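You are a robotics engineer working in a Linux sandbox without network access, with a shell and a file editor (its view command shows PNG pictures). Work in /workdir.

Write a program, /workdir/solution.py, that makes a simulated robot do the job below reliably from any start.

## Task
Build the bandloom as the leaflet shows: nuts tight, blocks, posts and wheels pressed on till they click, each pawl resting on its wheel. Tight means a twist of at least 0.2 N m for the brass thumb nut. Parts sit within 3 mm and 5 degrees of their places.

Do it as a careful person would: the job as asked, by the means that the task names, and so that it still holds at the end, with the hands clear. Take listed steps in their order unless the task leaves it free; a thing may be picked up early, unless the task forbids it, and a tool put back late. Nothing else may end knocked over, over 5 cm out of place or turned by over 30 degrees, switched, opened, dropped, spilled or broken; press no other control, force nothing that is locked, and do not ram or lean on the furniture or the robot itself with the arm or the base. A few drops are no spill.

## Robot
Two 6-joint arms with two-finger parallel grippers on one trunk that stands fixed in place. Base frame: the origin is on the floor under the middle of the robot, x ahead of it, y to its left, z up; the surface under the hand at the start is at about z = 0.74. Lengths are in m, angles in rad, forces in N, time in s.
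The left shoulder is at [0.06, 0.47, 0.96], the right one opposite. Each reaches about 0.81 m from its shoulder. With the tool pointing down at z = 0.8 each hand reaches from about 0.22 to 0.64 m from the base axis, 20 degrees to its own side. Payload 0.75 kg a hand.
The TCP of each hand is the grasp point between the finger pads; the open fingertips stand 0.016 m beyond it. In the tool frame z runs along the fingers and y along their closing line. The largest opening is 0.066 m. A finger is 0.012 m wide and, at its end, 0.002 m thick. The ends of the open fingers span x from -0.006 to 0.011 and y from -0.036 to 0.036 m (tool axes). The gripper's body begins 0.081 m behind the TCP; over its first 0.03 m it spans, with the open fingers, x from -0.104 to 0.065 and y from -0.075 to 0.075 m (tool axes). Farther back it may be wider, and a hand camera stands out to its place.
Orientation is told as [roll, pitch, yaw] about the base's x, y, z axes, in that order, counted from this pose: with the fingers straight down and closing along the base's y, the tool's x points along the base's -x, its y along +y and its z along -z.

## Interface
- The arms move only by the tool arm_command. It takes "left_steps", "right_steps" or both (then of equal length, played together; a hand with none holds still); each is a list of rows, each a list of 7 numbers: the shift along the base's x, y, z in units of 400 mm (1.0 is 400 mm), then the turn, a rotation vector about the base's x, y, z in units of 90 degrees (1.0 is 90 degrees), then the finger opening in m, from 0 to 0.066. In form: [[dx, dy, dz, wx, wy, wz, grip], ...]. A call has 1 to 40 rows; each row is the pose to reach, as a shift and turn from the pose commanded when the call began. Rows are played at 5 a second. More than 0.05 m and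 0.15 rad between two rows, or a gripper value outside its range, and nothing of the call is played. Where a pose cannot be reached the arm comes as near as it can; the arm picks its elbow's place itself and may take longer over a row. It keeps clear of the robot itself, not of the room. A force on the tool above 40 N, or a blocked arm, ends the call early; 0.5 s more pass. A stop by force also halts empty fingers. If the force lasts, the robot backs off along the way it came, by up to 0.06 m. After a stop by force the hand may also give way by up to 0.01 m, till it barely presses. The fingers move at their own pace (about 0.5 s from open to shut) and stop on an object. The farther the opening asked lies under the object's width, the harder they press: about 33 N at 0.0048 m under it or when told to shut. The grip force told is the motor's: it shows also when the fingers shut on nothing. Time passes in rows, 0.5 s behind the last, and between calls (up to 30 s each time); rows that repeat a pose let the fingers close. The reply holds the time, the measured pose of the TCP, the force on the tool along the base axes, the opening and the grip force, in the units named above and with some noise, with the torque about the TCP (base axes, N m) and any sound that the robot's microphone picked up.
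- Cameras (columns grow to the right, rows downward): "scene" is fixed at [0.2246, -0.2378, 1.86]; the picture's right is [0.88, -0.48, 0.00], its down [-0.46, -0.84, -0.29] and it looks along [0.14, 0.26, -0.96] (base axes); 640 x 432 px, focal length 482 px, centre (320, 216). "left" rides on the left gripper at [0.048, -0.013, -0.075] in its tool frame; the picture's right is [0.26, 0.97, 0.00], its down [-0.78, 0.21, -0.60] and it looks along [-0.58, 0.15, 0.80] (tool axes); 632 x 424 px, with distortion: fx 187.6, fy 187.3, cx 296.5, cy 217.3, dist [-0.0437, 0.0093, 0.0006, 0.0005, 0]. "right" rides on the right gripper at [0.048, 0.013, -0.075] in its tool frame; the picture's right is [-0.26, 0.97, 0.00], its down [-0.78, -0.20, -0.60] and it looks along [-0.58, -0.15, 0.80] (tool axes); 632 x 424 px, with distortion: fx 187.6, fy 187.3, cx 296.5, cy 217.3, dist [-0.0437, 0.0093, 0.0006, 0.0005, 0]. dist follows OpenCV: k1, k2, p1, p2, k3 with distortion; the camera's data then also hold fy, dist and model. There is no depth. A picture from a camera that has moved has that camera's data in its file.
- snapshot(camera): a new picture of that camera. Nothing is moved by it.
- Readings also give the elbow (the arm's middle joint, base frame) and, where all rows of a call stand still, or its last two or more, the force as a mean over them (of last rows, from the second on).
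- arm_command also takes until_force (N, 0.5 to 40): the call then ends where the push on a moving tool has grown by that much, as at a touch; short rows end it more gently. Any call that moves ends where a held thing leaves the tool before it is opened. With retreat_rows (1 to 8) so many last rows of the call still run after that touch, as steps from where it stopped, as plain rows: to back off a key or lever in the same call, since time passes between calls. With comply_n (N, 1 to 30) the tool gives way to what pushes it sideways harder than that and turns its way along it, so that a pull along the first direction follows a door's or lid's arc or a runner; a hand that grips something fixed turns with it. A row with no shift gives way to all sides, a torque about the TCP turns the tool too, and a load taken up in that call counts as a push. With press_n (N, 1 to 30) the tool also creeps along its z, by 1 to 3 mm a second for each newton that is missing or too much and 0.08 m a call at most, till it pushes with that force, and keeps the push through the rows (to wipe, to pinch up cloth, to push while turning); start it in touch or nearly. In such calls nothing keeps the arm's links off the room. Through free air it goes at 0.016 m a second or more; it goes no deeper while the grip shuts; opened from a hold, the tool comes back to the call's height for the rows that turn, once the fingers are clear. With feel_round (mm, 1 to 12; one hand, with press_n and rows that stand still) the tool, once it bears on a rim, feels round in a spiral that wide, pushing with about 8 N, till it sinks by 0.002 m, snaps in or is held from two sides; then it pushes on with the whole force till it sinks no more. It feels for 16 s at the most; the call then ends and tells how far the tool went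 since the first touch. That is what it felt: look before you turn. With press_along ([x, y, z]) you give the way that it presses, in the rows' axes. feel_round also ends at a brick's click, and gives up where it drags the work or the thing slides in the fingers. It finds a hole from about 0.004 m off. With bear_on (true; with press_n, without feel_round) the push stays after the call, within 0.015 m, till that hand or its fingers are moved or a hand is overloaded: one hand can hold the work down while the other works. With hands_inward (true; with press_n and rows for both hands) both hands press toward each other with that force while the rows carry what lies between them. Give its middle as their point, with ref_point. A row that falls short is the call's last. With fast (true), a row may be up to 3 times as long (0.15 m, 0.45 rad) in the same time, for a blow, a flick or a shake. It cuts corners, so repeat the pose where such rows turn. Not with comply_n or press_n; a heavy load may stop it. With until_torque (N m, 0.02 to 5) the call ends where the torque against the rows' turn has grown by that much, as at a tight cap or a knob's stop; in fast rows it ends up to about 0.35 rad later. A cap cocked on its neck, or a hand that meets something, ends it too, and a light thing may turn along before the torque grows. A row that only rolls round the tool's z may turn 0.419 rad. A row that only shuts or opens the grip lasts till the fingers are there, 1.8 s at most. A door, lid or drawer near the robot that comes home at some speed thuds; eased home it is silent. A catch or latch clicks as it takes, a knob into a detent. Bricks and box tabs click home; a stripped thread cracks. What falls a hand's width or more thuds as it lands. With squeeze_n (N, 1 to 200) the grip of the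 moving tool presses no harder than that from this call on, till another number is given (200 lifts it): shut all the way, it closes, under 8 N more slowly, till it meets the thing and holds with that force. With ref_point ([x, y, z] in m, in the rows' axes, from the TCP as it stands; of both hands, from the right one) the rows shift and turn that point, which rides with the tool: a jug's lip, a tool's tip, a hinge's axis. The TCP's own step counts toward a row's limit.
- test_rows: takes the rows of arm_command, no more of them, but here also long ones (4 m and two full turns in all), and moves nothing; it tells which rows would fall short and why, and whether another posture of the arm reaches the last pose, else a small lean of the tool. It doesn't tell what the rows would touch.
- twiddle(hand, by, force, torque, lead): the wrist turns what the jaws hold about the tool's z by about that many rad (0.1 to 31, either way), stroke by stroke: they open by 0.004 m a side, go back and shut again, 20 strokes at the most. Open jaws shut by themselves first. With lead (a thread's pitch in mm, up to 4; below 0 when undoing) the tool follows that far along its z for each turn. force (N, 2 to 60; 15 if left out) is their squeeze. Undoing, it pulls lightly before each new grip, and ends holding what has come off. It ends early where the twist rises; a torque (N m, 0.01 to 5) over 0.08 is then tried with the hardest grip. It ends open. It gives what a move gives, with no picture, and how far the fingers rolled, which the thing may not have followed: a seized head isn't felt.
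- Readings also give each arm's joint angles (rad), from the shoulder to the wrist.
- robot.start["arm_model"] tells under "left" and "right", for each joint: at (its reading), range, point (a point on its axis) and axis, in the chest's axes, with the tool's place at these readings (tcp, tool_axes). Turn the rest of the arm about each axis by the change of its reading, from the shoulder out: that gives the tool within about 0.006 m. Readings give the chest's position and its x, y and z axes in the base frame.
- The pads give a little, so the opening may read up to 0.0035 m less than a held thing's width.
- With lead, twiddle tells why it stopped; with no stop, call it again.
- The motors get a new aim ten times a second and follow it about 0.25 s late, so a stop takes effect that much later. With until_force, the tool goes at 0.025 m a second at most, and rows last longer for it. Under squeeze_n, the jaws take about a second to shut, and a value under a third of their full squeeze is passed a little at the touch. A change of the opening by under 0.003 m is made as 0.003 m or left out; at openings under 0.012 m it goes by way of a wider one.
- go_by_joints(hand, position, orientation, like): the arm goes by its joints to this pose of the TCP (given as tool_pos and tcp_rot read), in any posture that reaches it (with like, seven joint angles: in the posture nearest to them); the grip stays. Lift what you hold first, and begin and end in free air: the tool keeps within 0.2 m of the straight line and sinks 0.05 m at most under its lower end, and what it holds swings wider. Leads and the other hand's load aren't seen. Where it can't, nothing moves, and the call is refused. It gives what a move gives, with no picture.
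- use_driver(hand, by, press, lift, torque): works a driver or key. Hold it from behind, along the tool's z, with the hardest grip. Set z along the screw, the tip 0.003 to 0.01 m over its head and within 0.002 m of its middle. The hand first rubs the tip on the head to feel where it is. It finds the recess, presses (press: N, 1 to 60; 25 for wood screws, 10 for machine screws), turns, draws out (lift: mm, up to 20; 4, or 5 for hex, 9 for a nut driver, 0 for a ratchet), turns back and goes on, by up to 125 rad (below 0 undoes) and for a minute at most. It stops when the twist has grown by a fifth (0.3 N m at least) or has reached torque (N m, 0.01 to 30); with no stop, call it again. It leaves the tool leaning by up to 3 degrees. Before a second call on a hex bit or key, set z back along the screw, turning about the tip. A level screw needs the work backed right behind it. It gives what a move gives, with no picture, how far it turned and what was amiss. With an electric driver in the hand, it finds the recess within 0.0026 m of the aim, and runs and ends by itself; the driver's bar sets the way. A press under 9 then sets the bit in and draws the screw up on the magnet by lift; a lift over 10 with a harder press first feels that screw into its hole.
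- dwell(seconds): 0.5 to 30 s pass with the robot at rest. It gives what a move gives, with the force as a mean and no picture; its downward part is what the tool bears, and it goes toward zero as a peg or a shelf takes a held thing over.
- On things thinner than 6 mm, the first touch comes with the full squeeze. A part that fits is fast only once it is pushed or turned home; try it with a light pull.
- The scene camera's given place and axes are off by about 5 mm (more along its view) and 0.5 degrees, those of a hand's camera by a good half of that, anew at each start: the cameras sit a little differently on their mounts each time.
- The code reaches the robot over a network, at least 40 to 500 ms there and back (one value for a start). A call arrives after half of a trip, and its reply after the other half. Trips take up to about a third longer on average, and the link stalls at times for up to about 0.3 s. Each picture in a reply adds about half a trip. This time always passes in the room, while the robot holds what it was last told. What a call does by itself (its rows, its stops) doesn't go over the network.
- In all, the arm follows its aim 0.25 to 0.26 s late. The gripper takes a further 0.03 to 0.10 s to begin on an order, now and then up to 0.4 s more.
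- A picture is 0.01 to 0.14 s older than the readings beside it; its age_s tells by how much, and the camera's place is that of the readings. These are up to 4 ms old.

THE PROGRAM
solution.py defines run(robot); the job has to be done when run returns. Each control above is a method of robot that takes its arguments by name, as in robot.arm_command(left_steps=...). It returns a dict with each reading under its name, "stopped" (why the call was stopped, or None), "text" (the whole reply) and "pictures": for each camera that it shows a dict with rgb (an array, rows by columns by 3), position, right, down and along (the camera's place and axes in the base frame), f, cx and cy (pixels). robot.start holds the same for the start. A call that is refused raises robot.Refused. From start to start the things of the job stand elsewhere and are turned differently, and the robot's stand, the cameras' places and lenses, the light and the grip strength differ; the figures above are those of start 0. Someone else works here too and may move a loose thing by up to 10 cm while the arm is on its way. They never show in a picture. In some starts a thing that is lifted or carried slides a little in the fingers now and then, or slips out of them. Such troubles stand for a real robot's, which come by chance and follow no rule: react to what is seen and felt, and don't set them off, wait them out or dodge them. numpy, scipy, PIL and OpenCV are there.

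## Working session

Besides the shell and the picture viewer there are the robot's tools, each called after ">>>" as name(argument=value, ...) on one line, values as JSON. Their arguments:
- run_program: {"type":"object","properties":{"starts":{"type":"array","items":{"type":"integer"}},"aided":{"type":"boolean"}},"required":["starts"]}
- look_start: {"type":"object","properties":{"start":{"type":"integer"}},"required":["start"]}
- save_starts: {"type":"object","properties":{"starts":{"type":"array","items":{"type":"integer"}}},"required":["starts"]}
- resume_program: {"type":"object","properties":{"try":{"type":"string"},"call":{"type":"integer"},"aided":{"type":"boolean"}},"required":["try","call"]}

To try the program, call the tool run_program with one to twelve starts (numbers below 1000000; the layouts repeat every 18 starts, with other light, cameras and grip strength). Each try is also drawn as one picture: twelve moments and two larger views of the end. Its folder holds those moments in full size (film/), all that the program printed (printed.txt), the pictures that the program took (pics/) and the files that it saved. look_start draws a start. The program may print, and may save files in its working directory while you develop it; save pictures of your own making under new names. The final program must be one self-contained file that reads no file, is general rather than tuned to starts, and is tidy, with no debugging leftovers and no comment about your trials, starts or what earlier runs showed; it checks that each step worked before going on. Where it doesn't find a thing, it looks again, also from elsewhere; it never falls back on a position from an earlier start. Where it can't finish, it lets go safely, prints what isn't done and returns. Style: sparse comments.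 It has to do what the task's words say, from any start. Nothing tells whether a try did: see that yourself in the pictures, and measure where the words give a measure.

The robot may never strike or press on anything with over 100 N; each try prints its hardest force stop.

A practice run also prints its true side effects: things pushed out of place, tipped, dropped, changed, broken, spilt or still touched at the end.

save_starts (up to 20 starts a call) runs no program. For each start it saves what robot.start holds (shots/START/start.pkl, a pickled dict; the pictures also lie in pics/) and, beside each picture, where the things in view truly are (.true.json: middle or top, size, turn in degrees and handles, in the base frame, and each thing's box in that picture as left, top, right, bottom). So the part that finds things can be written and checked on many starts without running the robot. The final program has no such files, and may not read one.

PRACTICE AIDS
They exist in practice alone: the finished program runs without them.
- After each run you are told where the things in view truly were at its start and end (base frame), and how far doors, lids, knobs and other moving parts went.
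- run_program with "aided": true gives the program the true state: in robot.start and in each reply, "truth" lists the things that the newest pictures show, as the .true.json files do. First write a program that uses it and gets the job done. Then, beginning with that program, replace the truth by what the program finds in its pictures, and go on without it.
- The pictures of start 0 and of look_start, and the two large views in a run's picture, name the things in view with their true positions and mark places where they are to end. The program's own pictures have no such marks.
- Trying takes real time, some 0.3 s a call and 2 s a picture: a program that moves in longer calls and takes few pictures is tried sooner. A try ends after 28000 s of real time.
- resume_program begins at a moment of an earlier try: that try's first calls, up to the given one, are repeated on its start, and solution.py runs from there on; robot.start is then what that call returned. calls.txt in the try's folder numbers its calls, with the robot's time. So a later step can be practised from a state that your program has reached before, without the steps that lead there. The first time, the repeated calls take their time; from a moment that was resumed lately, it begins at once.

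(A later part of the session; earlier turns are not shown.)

```bash
cd /workdir && cat src/k_build.py src/l_run.py
```

```text
# ---------------------------------------------------------------- building

TIGHT = 0.26


class Builder(Hands):
    drags = 0

    def stretch(self, T):
        """How awkward the places on a base at these poses are for the arms."""
        places = [goal for goal in self.goals if goal.kind in (NUT, BOBBIN, *PRESSED)]
        far = self.far(apply(T, [goal.T[:3, 3] for goal in places]))
        return ((far - [0.56 if goal.kind is NUT else 0.585 for goal in places]).clip(0) ** 2) @ [20000 if goal.kind is NUT else 600 for goal in places]

    def beside(self, T, things, margin):
        """For each pose of the base, which of the things are nearer than the margin to its outline or to the wheels' way."""
        def distance(P):
            x, y, z = np.moveaxis(P, -1, 0)
            return np.maximum(abs(x) - PLATE.shape.hi[0], np.maximum(y, -y - 0.055 * (z > 0.025)) - PLATE.shape.hi[1]).min(-1)

        return np.array([distance(apply(inv(T), apply(t.T, t.shape.skin(0.01)))) < margin for t in things])

    def site_base(self):
        """Drags the base by a pin to where the arms reach its places, and clears the ground there first."""
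        mat = self.things[0]
        for _ in range(12):
            self.take_stock()
            small = [t for t in self.loose() if t.shape.radius < 0.06]
            fixed = [t for t in self.things[1:] if t not in small + self.loom]
            ways, best = grid(*[np.arange(-12, 13) * 0.01] * 2, [0]), (np.inf,)
            for x, y, _, h in PINS[:6]:
                pin = np.array([x, y, h]) * MM
                path = dragged(self.base.T, pin, ways, 0.1)
                corners = apply(inv(mat.T) @ path[-1], PLATE.shape.corners)
                overhang = np.maximum(mat.shape.lo - corners, corners - mat.shape.hi)[..., :2].max((1, 2)).clip(0)
                near = self.beside(path[-1], small, 0.02) | self.beside(path[2], small, 0.005)
                cost = (self.stretch(path[-1]) + 0.7 * near.sum(0) + (overhang / 0.01) ** 2 + 4 * np.linalg.norm(ways, axis=1) + ways.any(1) * (0.7 + 2 * self.drags + 0.5 * (h < 20))
                        + 9 * (self.beside(path[-1], fixed, 0.012) | self.beside(path[2], fixed, 0.004)).sum(0)
                        + 99 * ways.any(1) * (norm((apply(self.base.T, pin) - self.arms[0].shoulder)[:2]) > 0.66))
                i = np.argmin(cost)
                if cost[i] < best[0]:
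                    best = cost[i], pin, ways[i], path[:, i], [t for t, close in zip(small, near[:, i]) if close]
            _, pin, way, path, blocking = best
            log('say', 'site', best[0], mm(pin, 0), mm(way, 0), 'stretch', self.stretch(self.base.T), self.stretch(path[-1]), [t.kind.name for t in blocking])  #dbg
            if blocking:
                self.put_aside(blocking[0], [(PLATE.shape, T @ at_mm(y=y)) for T in path[[2, -1]] for y in (0, -55)])
            elif way.any():
                self.drag(pin, way)
                self.drags += 1
            else:
                return
            log('checkpoint', self, 'site')  #dbg

    def drag(self, pin, way):
        arm, start = self.arms[0], apply(self.base.T, pin - 0.007 * EZ * (pin[2] > 0.02) - 0.006 * EZ * (pin[2] < 0.02))
        self.park(self.other(arm))
        out = unit((start - arm.shoulder) * (1, 1, 0))
        options = [pose(expm(np.cross(out, EZ) * tilt) @ expm(EZ * heading(out)) @ DOWN, start) @ pose(p=-TIP) for tilt in (0, 0.2, 0.4, 0.6)]
        T = next(T for T in options if slack(arm.joints(moved(T, np.array([0 * way, way, 0.03 * EZ])))).min() > 0.1)
        G = inv(self.base.T) @ T
        self.travel(arm, T @ shift(z=-BACK), 0.02)
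        self.look(arm)
        self.reach(arm, self.base, G)
        arm.set_grip(0)
        before = arm.tool()
        if arm.gap > 0.003:
            self.line(arm, moved(before, way), 0.005, push=unit(way) * 6)
            way = (arm.tool() - before)[:3, 3] * (1, 1, 0)
            self.base.T = dragged(self.base.T, pin, way[None], 0.1, 30)[-1, 0]
        self.back_off(arm, 0.01)
        self.line(arm, moved(arm.tool(), 0.04 * EZ), grip=WIDEST)
        self.find_loom(arm.snapshot(), 0.024)
        self.look(arm)

    def insert(self, arm, goal, place):
        """Puts the held part to its place, given in the base's frame, searching under a light push where it sticks."""
        def tool(out, aside=0.0, spin=0.0):
            motion = np.concatenate(np.broadcast_arrays(aside - np.multiply.outer(out, way), np.multiply.outer(spin, way)), -1)
            return nudged(self.base.T @ aim, motion) @ inv(arm.hold)

        def off():
            return diff(inv(self.base.T) @ arm.held.T, aim)

        def left():
            return -off()[:3] @ goal.way

        def go(out, free):
            self.line(arm, tool(out), 0.002)
            arm.steer(self.base.T[:3, :3] @ (off()[:3] * free))
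            log('say', '  tap', mm(off()), arm.force)  #dbg

        def spiral(out):
            s, start = np.linspace(0, 1, 38), self.rng.uniform(0, 2 * PI)
            angles, size = 16 * s + start, np.minimum(6 * s, 1.2 - 1.2 * s)
            aside = np.outer(np.cos(angles), self.base.T[:3, 0]) + np.outer(np.sin(angles), np.cross(way, self.base.T[:3, 0]))
            spin = min(0.06, 0.004 / goal.kind.shape.radius) * np.sin(27 * s + start) * (upright and goal.kind not in (NUT, BOBBIN))
            arm.sweep(arm.joints(tool(out - stride * (0.35 + 0.45 * s), 0.7 * stride * size[:, None] * aside, size * spin)), np.zeros(3))
            self.check(arm)

        def enter():
            """Taps the part in as far as it goes. Tells whether that is far enough, and in the right place."""
            while (out := left()) > 0.2 * stride:
                go(max(out - stride, -stride / 2), across)
                if left() > out - 0.4 * stride:
                    break
            if left() < goal.play:
                look()
                log('say', '  in', mm(off()))  #dbg
            return left() < goal.play and not astray()

        def sag():
            """How far one end hangs down, if the other one has caught."""
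            drop = norm(np.cross(off()[3:], goal.way)) * goal.kind.shape.radius
            return drop * (drop > 0.008)

        def astray():
            return sag() or norm((inv(self.base.T) @ arm.held.T - place)[:3, 3] * across * (1, 0.4 if goal.slides else 1, 1)) > 0.0032

        def give_up(why):
            self.line(arm, moved(arm.tool(), (left() - sag() - goal.depth - 0.014) * way), 0.005)
            raise Mishap(f'the {goal.kind.name} {why}')

        def look():
            self.look(arm)
            turned = norm(diff(arm.hold, planned)[3:])
            if turned > 0.5 or turned > 0.15 and self.room().clearance(hand_solids(tool(0.0), arm.gap)) < 0.001:
                give_up('has turned in the fingers')

        way, upright, across = self.base.T[:3, :3] @ goal.way, goal.way[2] < 0, 1 - abs(goal.way)
        aim, planned, stride = place, arm.hold, 0.008 if upright else 0.005
        self.park(self.other(arm))
        self.travel(arm, tool(goal.depth + 0.014))
        look()
        self.watch(arm, np.array([arm.tool(), tool(goal.depth / 2), tool(-0.003), tool(0.0) @ shift(z=-BACK)]))
        for attempt in range(12):
            if attempt % 3 == 0 or astray() and left() < goal.depth - 0.003:
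                out = goal.depth if attempt == 0 or astray() else left()
                self.line(arm, moved(arm.tool(), (left() - sag() - out - 0.004) * way), 0.005)
                arm.unsure = attempt in (3, 9)
                look()
                aim = moved(place, self.rng.normal(0, 0.0012 * (attempt > 3), 3) * across)
                self.settle(arm, tool(out + 0.002), 0.0006, 4)
                log('say', '  hover', mm(off()))  #dbg
            else:
                spiral(left())
                look()
                log('say', '  spiral', mm(off()), arm.force)  #dbg
            if not sag() and enter():
                break
        else:
            give_up('does not go in')
        aim = place
        for again in range(2 * goal.slides):
            out = left() + 0.002
            for _ in range(5):
                if abs(off()[1]) > 0.001 and not self.listen(goal):
                    go(out, EY)
            if goal.kind is HEDDLE:
                return go(0.0, EY)
            if self.press(arm, goal, 24, left() + 0.003) or again:
                return
            self.look(arm)

    def put_in(self, goal):
        """Brings a part to the goal and lets it go there. Returns the arm that did it."""
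        if not self.held and not self.loose(goal.kind):
            self.search([goal.kind])
        if not self.held and not self.loose(goal.kind):
            raise Mishap(f'no {goal.kind.name} is to be found')
        near = [t for t in self.loose(goal.kind) if not self.held and overlap(t, Thing(goal.kind, self.base.T @ goal.T)) > -0.005][:1]
        try:
            arm, T = self.fetch(self.held or near or self.loose(goal.kind), lambda planner: goal.station(planner, self.base, self.room(*near)))
        except Stuck:
            self.make_way(goal)
            raise
        self.insert(arm, goal, inv(self.base.T) @ T)
        log('checkpoint', self, 'inserted ' + goal.kind.name)  #dbg
        return self.release(arm, goal)

    def make_way(self, goal):
        """When no grasp will do: looks again, then moves the part, and in turn with that what lies near it or its place."""
        thing = self.rng.choice(self.held or self.loose(goal.kind))
        near = [t for t in self.loose() if t is not thing and max(overlap(t, thing), overlap(t, Thing(goal.kind, self.base.T @ goal.T))) > -0.03]
        if not self.failures and not self.held:
            thing.lost = True
            return self.duds.append(thing.centre)
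        self.rng.shuffle(near)
        for other in [thing] + near[:2] if self.failures % 3 else near[:2] + [thing]:
            with contextlib.suppress(Stuck):
                if other in self.held or not self.held:
                    return self.put_aside(other)

    def release(self, arm, goal):
        goal.thing, arm.held.T = arm.held, self.base.T @ goal.T
        self.loom.append(goal.thing)
        before = len(self.heard)
        self.let_go(arm)
        if 'thud' in self.heard[before:] and goal.kind is not BOBBIN:
            self.disown(goal)
            raise Mishap(f'the {goal.kind.name} fell off')
        return arm

    def sight(self, goal, views):
        """Fits the goal's part to the views, near its place. Tells whether they show it there."""
        thing, way = goal.thing, self.base.T[:3, :3] @ goal.way
        scenery, along = [t for t in self.scenery() if t is not thing], np.outer(way, way)
        prior = spread((0.001, 0.02)) + block_diag(0.003 ** 2 * along, 0.06 ** 2 * along)
        starts = [moved(goal.T, y * EY - out * goal.way) @ turn(EZ, lift) for y in (0, -0.004, 0.004)[:1 + 2 * goal.slides]
                  for lift in (0, 0.12)[:1 + (goal.kind is PAWL)] for out in (0, 0.004, 0.008, 0.012)]
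        found = fittest(fitted(thing, self.base.T @ start, views, scenery, prior) for start in starts)
        sharpen(found, views, scenery, prior)
        if goal.kind is HEDDLE:
            found = fitted(thing, lengthwise(found, views, scenery), views, scenery, prior)
        thing.T, thing.fit = found.T, found.fit
        log('say', '  sight', len(views), '%.2f' % thing.fit)  #dbg
        return goal.admits(inv(self.base.T) @ thing.T) and thing.fit > (0.47 if len(views) < 3 else 0.42)

    def inspect(self, goal, arm=None):
        """Makes sure that the goal's part is in its place: by its click, by the hand that is there, else from several sides."""
        (xy, (z,)), face = np.split(apply(self.base.T @ goal.T, goal.kind.centre), [2]), unit(0.5 * EZ - self.base.T[:3, :3] @ goal.way)
        if not (goal.kind in PRESSED and self.listen(goal) or arm and goal.kind is not PAWL and self.sight(goal, self.look(arm))
                or self.sight(goal, self.gather(xy - 0.03, xy + 0.03, 4, max(MAT + 0.11, z + 0.05 * face[2]), z, self.loom, face))):
            self.disown(goal)
            raise Mishap(f'the {goal.kind.name} is not in its place')

    def disown(self, goal):
        self.loom.remove(goal.thing)
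        goal.thing.lost, goal.thing, goal.done, goal.clicked = True, None, False, False

    def place(self, goal):
        self.take_stock()
        stray = [t for t in self.loose(goal.kind) if not goal.thing and not self.held and norm((t.T - self.base.T @ goal.T)[:3, 3]) < 0.01]
        if stray and goal.presses < 3 and goal.admits(inv(self.base.T) @ stray[0].T):
            goal.thing = stray[0]
            self.loom.append(goal.thing)
        else:
            self.inspect(goal, None if goal.thing else self.put_in(goal))
        if goal.kind is NUT:
            self.screw(goal)
        elif goal.kind is PAWL:
            with contextlib.suppress(Blocked):
                self.bed(goal)
        if not self.listen(goal) and goal.kind in PRESSED:
            self.press_home(goal)
        goal.done, goal.thing.T = True, self.base.T @ goal.T
        log('checkpoint', self, 'placed ' + goal.kind.name)  #dbg

    def listen(self, goal):
        """Whether the goal's part has clicked in; a pop casts doubt on its neighbours too."""
        for sound in self.heard:
            for other in self.goals if sound == 'pop' else ():
                if other.kind in PRESSED and norm((other.T - goal.T)[:3, 3]) < 0.06:
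                    other.done = other.clicked = False
            goal.clicked = sound in ('snap', 'click')
        self.heard.clear()
        return goal.clicked

    def press(self, arm, goal, limit, depth):
        """Pushes straight down, harder and harder, until the part snaps in or gives way, and then only lightly."""
        start, force, aside, last = arm.tool(), 4, np.zeros(3), 0.0
        while force < 58 and not (self.listen(goal) or arm.stopped or force > 8 and arm.force[2] > limit + 8 * (force < 36)):
            miss = (arm.tool() - start)[:3, 3]
            if miss[2] < -depth:
                break
            force += 4 if last - miss[2] < 0.001 else 1
            aside, last = np.clip(aside - 0.5 * miss * (1, 1, 0), -0.003, 0.003), miss[2]
            arm.play([arm.pushing(arm.joints(moved(start, aside + last * EZ)), -force * EZ)] * 3)
            log('say', '  press', force, mm(diff(inv(self.base.T) @ arm.tool(), inv(self.base.T) @ start)[:3]), arm.force)  #dbg
        arm.play(np.linspace(arm.aim, arm.pushing(arm.q, -4 * EZ), 4)[1:])
        return self.listen(goal)

    def approach(self, places, gap, leans):
        """Takes the hand that suits best to just behind one of the fingertips' poses, given in the base's frame, leaning if need be.

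        Returns the arm and the tool's pose at that place.
        """
        def cost(arm, G, lean):
            T = self.base.T @ G
            reach = awkwardness(arm.joints(np.array([T, T @ shift(z=-BACK)]))).max() + norm(lean) ** 2
            if reach < np.inf:
                reach += tightness(min(room.clearance(hand_solids(T @ shift(z=-back), gap), 0.01) for back in (0.006, 0.02, BACK)))
            return reach

        room = self.room()
        options = [(arm, place @ pose(expm(lean)) @ flip @ pose(p=-TIP), lean)
                   for place, arm, flip, lean in itertools.product(places, self.arms, HALF_TURN, np.array(leans))]
        arm, G, lean = min(options, key=lambda option: cost(*option))
        log('say', '  approach', arm.side, '%.2f' % cost(arm, G, lean), lean, mm(apply(G, TIP), 0))  #dbg
        if cost(arm, G, lean) == np.inf:
            raise Blocked('no hand gets to the place')
        self.stand_off(arm, self.base.T @ G, gap)
        self.look(arm)
        self.line(arm, self.base.T @ G @ shift(z=-BACK), 0.02)
        self.look(arm)
        return arm, G

    def pinch(self, places, gap):
        """Pinches a part against the side's wall. Returns the arm that did it."""
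        arm, G = self.approach(places, gap, np.outer(np.arange(-3, 4) * 0.27, EY))
        self.reach(arm, self.base, G)
        arm.set_grip(0)
        log('say', '  pinch', mm(arm.gap), arm.squeeze, mm(diff(inv(self.base.T) @ arm.tool(), G)))  #dbg
        self.back_off(arm, gap - 2 * SPARE)
        return arm

    def press_home(self, goal):
        """Pinches a wheel on; or pushes a block or a post down with the fingertips, after pinching it flush with the wall."""
        x, y, z = goal.T[:3, 3]
        if goal.kind is WHEEL:
            arm = self.pinch([pose(expm(-0.27 * s * EZ) @ DOWN, (x + 0.0165 * s, y - 0.0065, z + 0.003)) for s in (np.sign(x), -np.sign(x))], WIDEST)
        else:
            if goal.presses or goal.aside > 0.0015:
                arm = self.pinch([pose(DOWN, (x + s * (0.006 if goal.kind is BLOCK else 0.009), y, z - 0.005)) for s in (1, -1)], 0.032)
                self.line(arm, moved(arm.tool(), 0.75 * goal.kind.shape.hi[2] * EZ))
            place = pose(expm(PI / 2 * EZ * (goal.kind is POST)) @ DOWN, (x, y, z + goal.kind.shape.hi[2] + max(goal.out, 0.002) + 0.004))
            arm, G = self.approach([place], 0.015 if goal.kind is POST else 0.003, LEANS[:17])
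            self.reach(arm, self.base, G)
            self.line(arm, moved(arm.tool(), -0.004 * EZ), 0.002)
            self.press(arm, goal, 33, 0.012)
            self.line(arm, arm.tool() @ shift(z=-BACK))
        goal.presses += 1
        self.inspect(goal, arm)
        if not self.listen(goal) and (goal.out > 0.0012 or goal.presses < 2):
            if goal.presses % 3 == 0:
                self.disown(goal)
            raise Mishap(f'the {goal.kind.name} does not click')

    def bed(self, goal):
        """Pinches a pawl up to the wall if it stands off, and turns the wheel on until the pawl drops between two teeth."""
        x, y, z = goal.T[:3, 3]
        for attempt in range(5):
            if goal.out > 0.0013 and attempt % 3 == 0:
                self.pinch([pose(DOWN, (x + 0.011 * np.sign(x), y + 0.006, z - 0.004))], 0.05)
            elif goal.spin * np.sign(x) > 0.08:
                arm, G = self.approach(pose(expm(np.outer((1.1, 1.57, 2), EZ)) @ DOWN, (x + 0.052 * np.sign(x), y - 0.002, z - 0.008)), 0.0, LEANS)
                self.reach(arm, self.base, G)
                self.line(arm, moved(arm.tool(), -0.013 * EZ), 0.002)
                self.line(arm, arm.tool() @ shift(z=-BACK - 0.013))
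            else:
                return
            self.inspect(goal)

    def screw(self, goal):
        """Runs the nut down its stud, stroke by stroke, and near the end in short steps while watching the twist."""
        def joints(rolls, height=0.0):
            level = pose(DOWN, (self.base.T @ goal.T)[:3, 3] + (thread + height) * EZ)
            return arm.joints(level @ turn(EZ, rolls - arm.joints(level)[5]) @ pose(p=-TIP))

        nut, thread, idle, twist = goal.thing, np.clip(goal.out, 0, 0.006), [0.1], 0.0
        arm, _ = self.approach([pose(DOWN, goal.T[:3, 3] + 0.013 * EZ)], 0.032, [(0, 0, 0)])
        for _ in range(14):
            arm.glide([joints(arm.q[5], 0.013)], grip=0.032)
            arm.roll(-2.8)
            nut.T = self.base.T @ goal.T @ shift(z=thread)
            self.look(arm)
            arm.glide([joints(-2.8, height) for height in (0.012, 0.007, 0.0)], 0.004)
            arm.settle(joints(-2.8), 0.001)
            arm.set_grip(0)
            gripped, start, roll = abs(arm.gap - 0.025) < 0.003, apply(arm.tool(), TIP), -2.8
            while gripped and roll < 2.75 and twist < TIGHT and arm.gap > 0.023 and norm(apply(arm.tool(), TIP) - start) < 0.006:
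                step = min(0.08 if twist > 0.07 else 0.28 if thread < 0.003 else 5.6, 2.8 - roll)
                path, roll = joints(np.linspace(roll, roll + step, int(step / 0.14) + 2)), roll + step
                turned = arm.sweep(path, -6 * EZ, **{'until_torque': 0.2} if step > 1 else {})
                twist = arm.torque[2] - np.median(idle) if turned else max(twist, 0.1)
                idle += [arm.torque[2]] if turned and twist < 0.07 else []
                log('say', '  twist', '%.2f %.2f' % (arm.q[5], twist), mm(apply(inv(arm.tool()), nut.T[:3, 3])), mm(arm.gap)) if twist > 0.07 or step > 1 else 0  #dbg
                if not turned:
                    break
            thread = max(thread - (arm.q[5] + 2.8) / (2 * PI) * MM, 0.0)
            arm.glide([arm.q])
            arm.set_grip(0.032)
            if twist >= TIGHT or not gripped:
                break
        self.line(arm, arm.tool() @ shift(z=-BACK))
        self.inspect(goal, arm)
        if twist < TIGHT or goal.out > 0.003:
            raise Mishap('the nut does not come tight')


# ---------------------------------------------------------------- the job

class Job(Builder):
    def persist(self, action, *details, keep=None, tries=8):
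        """Repeats the action until it works; a part of the kind to keep may stay in the hand for one more try."""
        self.shunned = []
        for self.failures in range(tries):
            self.trying = None
            try:
                self.get_clear()
                for thing in self.held:
                    if thing.kind is not keep or self.failures % 3 == 2:
                        self.put_aside(thing)
                return action(*details)
            except Exception as error:
                trouble = error
                self.shunned += [] if self.trying is None else [self.trying]
                log('mishap', error)  #dbg
        raise Mishap(trouble)

    def get_clear(self):
        """Draws a hand back from whatever it has run into or lost, and a held part out of the loom."""
        def near_loom(margin):
            return arm.held and max(overlap(arm.held, t) for t in self.loom) > -margin

        def draw_out():
            arm.forget_aim()
            self.line(arm, moved(arm.tool(), 0.018 * unit(self.way_out(arm.held))), 0.005)

        for arm in self.arms:
            if arm.stopped and arm.stopped != 'out of reach':
                draw_out() if arm.held else self.line(arm, arm.tool() @ shift(z=-BACK))
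            if arm.stopped or arm.held:
                arm.set_grip(arm.grip)
                self.check(arm)
            for _ in range(5 if near_loom(0.025) else 0):
                self.look(arm)
                if not near_loom(0.004):
                    break
                log('say', '  draw out')  #dbg
                draw_out()

    def review(self):
        """Makes sure that the parts which only lie in their places are still there."""
        self.take_stock()
        views = self.gather(self.base.T[:2, 3] - 0.14, self.base.T[:2, 3] + 0.14, 6, MAT + 0.15, MAT + 0.06, self.loom)
        for goal in self.goals:
            log('review', self, goal, views)  #dbg
            if goal.kind in (PAWL, BOBBIN, HEDDLE):
                goal.done = self.sight(goal, views) and goal.out < 0.002 and abs(goal.spin) < 0.09

    def complete(self):
        while todo := [goal for goal in self.goals if not goal.done]:
            self.persist(self.place, todo[0], keep=todo[0].kind, tries=20)

    def prepare(self):
        self.persist(self.survey, tries=3)
        log('checkpoint', self, 'survey')  #dbg
        with contextlib.suppress(Mishap):
            self.persist(self.site_base, tries=4)

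    def build(self):
        self.complete()
        for _ in range(3):
            with contextlib.suppress(Mishap):
                self.persist(self.review, tries=2)
            if all(goal.done for goal in self.goals):
                return
            self.complete()

    def withdraw(self):
        self.persist(lambda: [self.park(arm) for arm in self.arms], tries=6)


def run(robot):
    job = Job(robot)
    try:
        job.prepare()
        job.build()
    except Mishap as trouble:
        print('Gave up:', trouble)
    with contextlib.suppress(Mishap):
        job.withdraw()
    undone = [goal.kind.name for goal in job.goals if not goal.done]
    print('Not done: ' + ', '.join(undone) if undone else 'The bandloom is built.')
```

```bash
cd /workdir && cat src/j_hands.py
```

```text
# ---------------------------------------------------------------- taking, passing and putting down

def dragged(T, point, ways, girth, steps=6):
    """The poses of a thing with that radius of gyration, while one of its points is dragged straight along each of the ways."""
    T, path = np.broadcast_to(T, (len(ways), 4, 4)), []
    for _ in range(steps):
        r = T[:, :3, :3] @ point * (1, 1, 0)
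        spin = np.cross(r, ways / steps) / (girth ** 2 + (r * r).sum(1, keepdims=True))
        T = nudged(T, np.c_[ways / steps - np.cross(spin, r), spin])
        path.append(T)


class Hands(Eyes):
    def __init__(self, robot):
        super().__init__(robot)
        self.goals = goals()

    def far(self, P):
        """How far the points lie from the nearer shoulder."""
        return np.min([np.linalg.norm(P[..., :2] - arm.shoulder[:2], axis=-1) for arm in self.arms], 0)

    def stand_off(self, arm, T, gap):
        """Takes the hand to behind the pose T, well behind if there is room."""
        self.park(self.other(arm))
        room = self.room(arm=arm)
        far = [U for U in T @ pose(p=np.outer((0.085, 0.07, 0.055), -EZ)) if slack(arm.joints(U)) > 0.03 and room.clearance(hand_solids(U, gap)) > 0.005]
        self.travel(arm, far[0] if far else T @ shift(z=-BACK), gap)

    def reach(self, arm, thing, G):
        """From just behind it, goes to the pose G in the thing's frame."""
        for back, speed in ((0.012, 0.01), (0, 0.005)):
            T = thing.T @ G @ shift(z=-back)
            self.line(arm, T, speed)
            if norm((arm.tool() - T)[:3, 3]) > 0.008 and norm(arm.force) > 10:
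                arm.stopped, thing.lost = 'something is in its way', thing in self.loose()
                self.check(arm)
        self.settle(arm, thing.T @ G, 0.001)

    def close(self, arm, thing, G, width):
        tip = pose(p=TIP)
        miss = diff(inv(thing.T @ G @ tip) @ arm.tool() @ tip, np.eye(4))
        axis = max((sign * axis for _, axis, _ in thing.kind.pinches for sign in (1, -1)), key=lambda axis: axis @ G[:3, 1])
        G = G @ tip if thing.kind.round else pose(swing(G[:3, 1], axis) @ G[:3, :3], apply(G, TIP))
        if norm(miss[:3]) < 0.006:
            arm.set_grip(0)
        log('say', '  close', arm.side, thing.kind.name, 'miss', mm(miss), 'gap', mm([arm.gap, width]), arm.squeeze)  #dbg
        if not -0.003 - 0.08 * width * thing.kind.round < arm.gap - width < 0.003:
            self.back_off(arm, width)
            thing.lost = not thing.in_hand
            raise Mishap(f'the fingers missed the {thing.kind.name}')
        arm.held, arm.hold, arm.width = thing, tip @ inv(G @ nudged(np.eye(4), miss * (1, 0, 1, 0, 1, 0))), arm.gap
        arm.load, thing.in_hand = thing.kind.mass, True
        self.still = [t for t in self.still if t is not thing]

    def back_off(self, arm, width):
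        arm.set_grip(width + 2 * SPARE)
        self.line(arm, arm.tool() @ shift(z=-BACK))

    def let_go(self, arm):
        arm.held.in_hand = self.other(arm).held is arm.held
        arm.held, arm.load = None, 0.0
        self.back_off(arm, arm.width)

    def way_out(self, thing):
        """The shift that lifts the thing, or draws it out of a place on the loom."""
        for goal in self.goals:
            off = apply(inv(self.base.T), thing.T[:3, 3]) - goal.T[:3, 3]
            if goal.kind is thing.kind and norm(np.cross(off, goal.way)) < 0.006 and abs(off @ goal.way) < goal.depth:
                return -self.base.T[:3, :3] @ goal.way * (goal.depth + 0.01 + 0.022 * (goal.kind is BOBBIN))
        return 0.03 * EZ

    def pick(self, arm, thing, T, gap, width):
        out, G = self.way_out(thing), inv(thing.T) @ T
        self.trying = G
        self.stand_off(arm, T, gap)
        for near in range(2):
            if near:
                self.line(arm, thing.T @ G @ shift(z=-BACK), 0.02)
            before = thing.T
            self.look(arm, thing)
            log('say', '  seen', mm(diff(thing.T, before)), 'fit %.2f' % thing.fit)  #dbg
            if thing.fit < max(0.44 + 0.06 * (thing.shape.radius > 0.06) - 0.05 * self.failures, 0.25):
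                thing.T, thing.lost, self.trying = before, True, None
                self.duds.append(thing.centre)
                raise Mishap(f'the {thing.kind.name} is not where it was')
        if thing.kind is BLOCK and thing.fit < 0.55 and not thing.studied:
            thing.lost, self.trying = True, None
            raise Mishap('it is not clear how the block lies')
        self.reach(arm, thing, G)
        self.close(arm, thing, G, width)
        self.line(arm, moved(arm.tool(), out), 0.006)
        self.look(arm)

    def hand_over(self, giver, T, G, width):
        """Holds the part out at T for the other hand, which takes it at G in the part's frame."""
        taker, thing, self.trying = self.other(giver), giver.held, G
        self.travel(giver, T @ inv(giver.hold))
        self.look_in_hand(giver, [giver.snapshot()])
        self.travel(taker, thing.T @ G @ shift(z=-BACK), width + 2 * SPARE)
        self.look_across(taker, thing)
        self.reach(taker, thing, G)
        self.close(taker, thing, G, width)
        self.let_go(giver)
        self.check(taker)
        self.park(giver)
        self.look_in_hand(taker, [taker.snapshot()])

    def look_across(self, arm, thing):
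        """Corrects where the hand is by the part that the other hand holds."""
        view, scenery = arm.snapshot(), self.scenery()
        before = view.T
        adjust([(view, thing)], [[view], [thing]], spread((0.0015, 0.006), (0.0003, 0.015)), (5, 4, 3, 2.5, 2, 1.5, 1.2, 1), scenery)
        arm.bias = view.T @ inv(before) @ arm.bias
        log('look', self, [view], [thing])  #dbg
        log('say', '  across fit %.2f' % rate(thing, [view], scenery))  #dbg

    def source(self, planner, thing):
        """The station for taking the thing; a light one may be taken askew, and at need a small one by its upper edge."""
        kind, at_need = thing.kind, bool(self.failures or self.far(thing.centre) > 0.6)
        rolls = (0,) if kind.round or kind.mass > 0.03 else (0, -0.15, 0.15, -0.3, 0.3)
        yaws = (0, -0.25, 0.25, -0.5, 0.5) if at_need and kind in (BLOCK, POST) else (0,)
        rises = (0, 0.003) if at_need and kind.shape.radius < 0.06 else (0,)
        return Station(planner, thing.T @ kind.same, self.room(thing), self.way_out(thing), skews=grid(rolls, yaws, rises))

    def fetch(self, things, destination, limit=12):
        """Brings one of the things into a hand that can take it to a station. Returns the arm and the part's pose there."""
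        kind = things[0].kind
        for _ in range(6):
            planner = Planner(self.arms, kind, self.room(), self.shunned)
            end, cost, links = destination(planner), 12 if self.held else limit, []
            holder = next((arm for arm in self.arms if arm.held), None)
            for thing in [None] if holder else things:
                start = thing and self.source(planner, thing)
                option = planner.chain(start, end, cost)
                if option[1]:
                    (cost, links), chosen = option, (thing, start)
            log('say', 'plan', kind.name, '%.1f' % cost, ['LR'[a] + '%.0f' % (planner.widths[g] / MM) for a, g in links])  #dbg
            if not links:
                raise Stuck(f'no way to move the {kind.name}')
            (a, g), (thing, start) = links[0], chosen
            if not holder:
                self.pick(self.arms[a], thing, *start.best(a, g)[1:], planner.widths[g])
            elif len(links) > 1:
                self.hand_over(holder, *planner.meetings[a, g, links[1][1]], planner.widths[links[1][1]])
            else:
                return holder, end.best(a, g)[0]
            log('checkpoint', self, 'holding ' + kind.name)  #dbg
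        raise Mishap(f'the {kind.name} does not come to lie right in the hand')

    def put_aside(self, thing, taken=()):
        """Lays the thing on a free spot nearby; `taken` are solids to keep away from as well."""
        kind, mat, room = thing.kind, self.things[0], Room([t for t in self.things if t is not thing], taken)
        up = kind.ups[0] if self.failures < 4 else thing.T[2, :3]
        poses = kind.resting(up, np.arange(12) * PI / 6, np.zeros((12, 2)), 0.0)
        spots = apply(mat.T, grid(np.arange(-0.15, 0.12, 0.015), np.arange(-0.52, 0.65, 0.015), [0])) * (1, 1, 0)
        P = spots[:, None, None] + apply(poses, kind.shape.skin(kind.shape.radius / 2.5))
        free = KDTree(np.concatenate(room.patches)[::3, :2]).query(P[..., :2], distance_upper_bound=0.05)[0].min(2)
        P = (P[:, :, None] + ROUND[::6, None, :3, 0] * 0.015).reshape(len(spots), 12, -1, 3)
        P[..., 2] = level_at(self.things, P)
        across, along, level = np.moveaxis(apply(inv(mat.T), P), -1, 0)
        mottled = tones(sample(self.scene.rgb, self.scene.project(P))).std(2) @ (2, 2, 1) * (level[..., 0] < -0.002)
        cost = (np.linalg.norm(spots - thing.centre, axis=1) + 3 * (self.far(spots) - 0.5).clip(0))[:, None] + mottled
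        cost += 10 * (0.045 - free).clip(0) + 100 * (0.015 - free).clip(0) + 9 * (np.ptp(level, axis=2) > 0.002)
        cost += 9 * ((across < -0.19) | (along < -0.55) | (along > 0.68)).any(2)
        i = np.argmin(np.sort(cost)[:, :6].mean(1))
        log('say', 'aside', spots[i], mm(free[i].clip(0, 1), 0), cost[i].round(2))  #dbg
        poses = poses[cost[i] < cost[i].min() + 0.2][:1 if kind.round and abs(up[2]) > 0.99 else 12]
        poses = (moved(poses, spots[i] + level_at(self.things, spots[i]) * EZ)[:, None] @ kind.same).reshape(-1, 4, 4)
        try:
            arm, T = self.fetch([thing], lambda planner: Station(planner, poses, self.room(thing), 0.02 * EZ), min(5 + self.failures, 12))
        except Stuck:
            if thing.in_hand:
                raise
            return self.shove(thing)
        self.travel(arm, moved(T, 0.025 * EZ) @ inv(arm.hold))
        self.look(arm)
        self.line(arm, T @ inv(arm.hold), 0.005, push=-3 * EZ)
        self.let_go(arm)
        thing.T = rested(kind, thing.T, self.things)
        self.look(arm, thing)
        thing.lost = thing.fit < 0.4

    def shove(self, thing):
        """Pushes a thing that cannot be taken as it lies to where it can, with shut fingertips."""
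        def trouble(T):
            """What a grasp would cost there, or else somewhat nearer."""
            inward = min((arm.shoulder - T[:3, 3] for arm in self.arms), key=norm) * (1, 1, 0)
            steps = np.arange(5) * 0.025
            station = Station(planner, (moved(T, np.outer(steps, unit(inward)))[:, None] @ kind.same).reshape(-1, 4, 4), rest, 0.03 * EZ)
            return min((station.cost.min((0, 2)).reshape(5, -1).min(1) + 30 * steps).min(), 4) + 20 * max(self.far(apply(T, kind.centre)) - 0.55, 0)

        def safe(T):
            """Whether it comes no nearer to the table's edge than is well."""
            before, after = (apply(inv(self.things[0].T) @ U, kind.centre) for U in (thing.T, T))
            return (after > np.minimum(before - 0.003, (-0.15, -0.5, -1))).all() and after[1] < max(before[1], 0.63)

        kind, P, room, rest = thing.kind, apply(thing.T, thing.shape.skin(0.004)), self.room(), self.room(thing)
        planner, centre, options = Planner(self.arms, kind, room, []), pose(p=thing.centre), []
        arm, now = min(self.arms, key=lambda arm: norm(arm.shoulder - thing.centre)), trouble(thing.T)
        for _ in range(2000):
            way, length = expm(self.rng.uniform(0, 2 * PI) * EZ)[0], self.rng.uniform(0.015, 0.06)
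            across = (P - self.rng.choice(P)) @ np.cross(EZ, way)
            lane = P[abs(across) < 0.005]
            touch = lane[np.argmin(lane @ way)]
            tips = touch + np.outer(np.linspace(-self.rng.uniform(0.012, 0.035), length, 6), way)
            tips[:, 2] = level_at(self.things, tips[:, None] + ROUND[::6, :3, 0] * 0.008).max() + 0.005
            stances = expm(self.rng.uniform(-0.9, 0.9, (60, 1, 3)) * (1, 1, 0)) @ expm(self.rng.uniform(-PI, PI, (60, 1, 1)) * EZ) @ DOWN
            tools = pose(p=tips) @ pose(stances) @ pose(p=-TIP)
            tools = tools[slack(arm.joints(np.array([tools, tools @ shift(z=-BACK)])[:, :, ::5])).min((0, 2)) > 0.05]
            if len(tools) and len(options) < 200 and tips[0, 2] < lane[:, 2].max() - 0.002:
                tools = tools[np.argmin(tools[:, 0, 2, 2] + 0.2 * self.rng.random(len(tools)))]
                path = dragged(centre, touch - thing.centre, length * way[None], 0.6 * kind.shape.radius)[:, 0] @ inv(centre) @ thing.T
                gap = min([room.clearance(hand_solids(tools[0], 0), 0.004)] + [rest.clearance(hand_solids(T, 0), 0.004) for T in tools[1:]])
                free = [rest.clearance([(kind.shape, T)], ground=False) for T in (thing.T, *path[1::2])]
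                ground = level_at(self.things, apply(path[-1] @ inv(thing.T), P))
                if gap > 0.001 and min(free) > min(free[0], 0) - 0.001 and ground.mean() < level_at(self.things, P).mean() + 0.001 and safe(path[-1]):
                    end = rested(kind, path[-1], self.things)
                    glancing = max(((P - touch) @ way)[abs(across - side) < 0.003].min(initial=0.02) for side in (-0.008, 0.008))
                    left = (trouble(end) + trouble(rested(kind, path[3], self.things))) / 2
                    cost = left + tightness(gap) + 30 * glancing - 50 * free[-1] + 3 * length
                    options += [(cost, inv(thing.T) @ tools[0], tips[-1] - tips[0], end)] * int(left < now + 0.1)
        if not options:
            raise Stuck(f'the {kind.name} cannot be got at')
        cost, G, way, end = min(options, key=lambda option: option[0])
        log('say', 'shove', kind.name, len(options), '%.2f' % cost, mm(way, 0), 'tilt %.2f' % angle((thing.T @ G)[:3, 2], -EZ), mm(diff(end, thing.T), 0))  #dbg
        self.park(self.other(arm))
        self.travel(arm, thing.T @ G @ shift(z=-BACK), 0.0)
        self.look(arm)
        self.reach(arm, thing, G)
        thing.T, thing.lost, self.shunned = end, True, []
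        self.line(arm, moved(arm.tool(), way), 0.005)
        self.line(arm, moved(arm.tool(), -0.005 * unit(way)) @ shift(z=-BACK))
```

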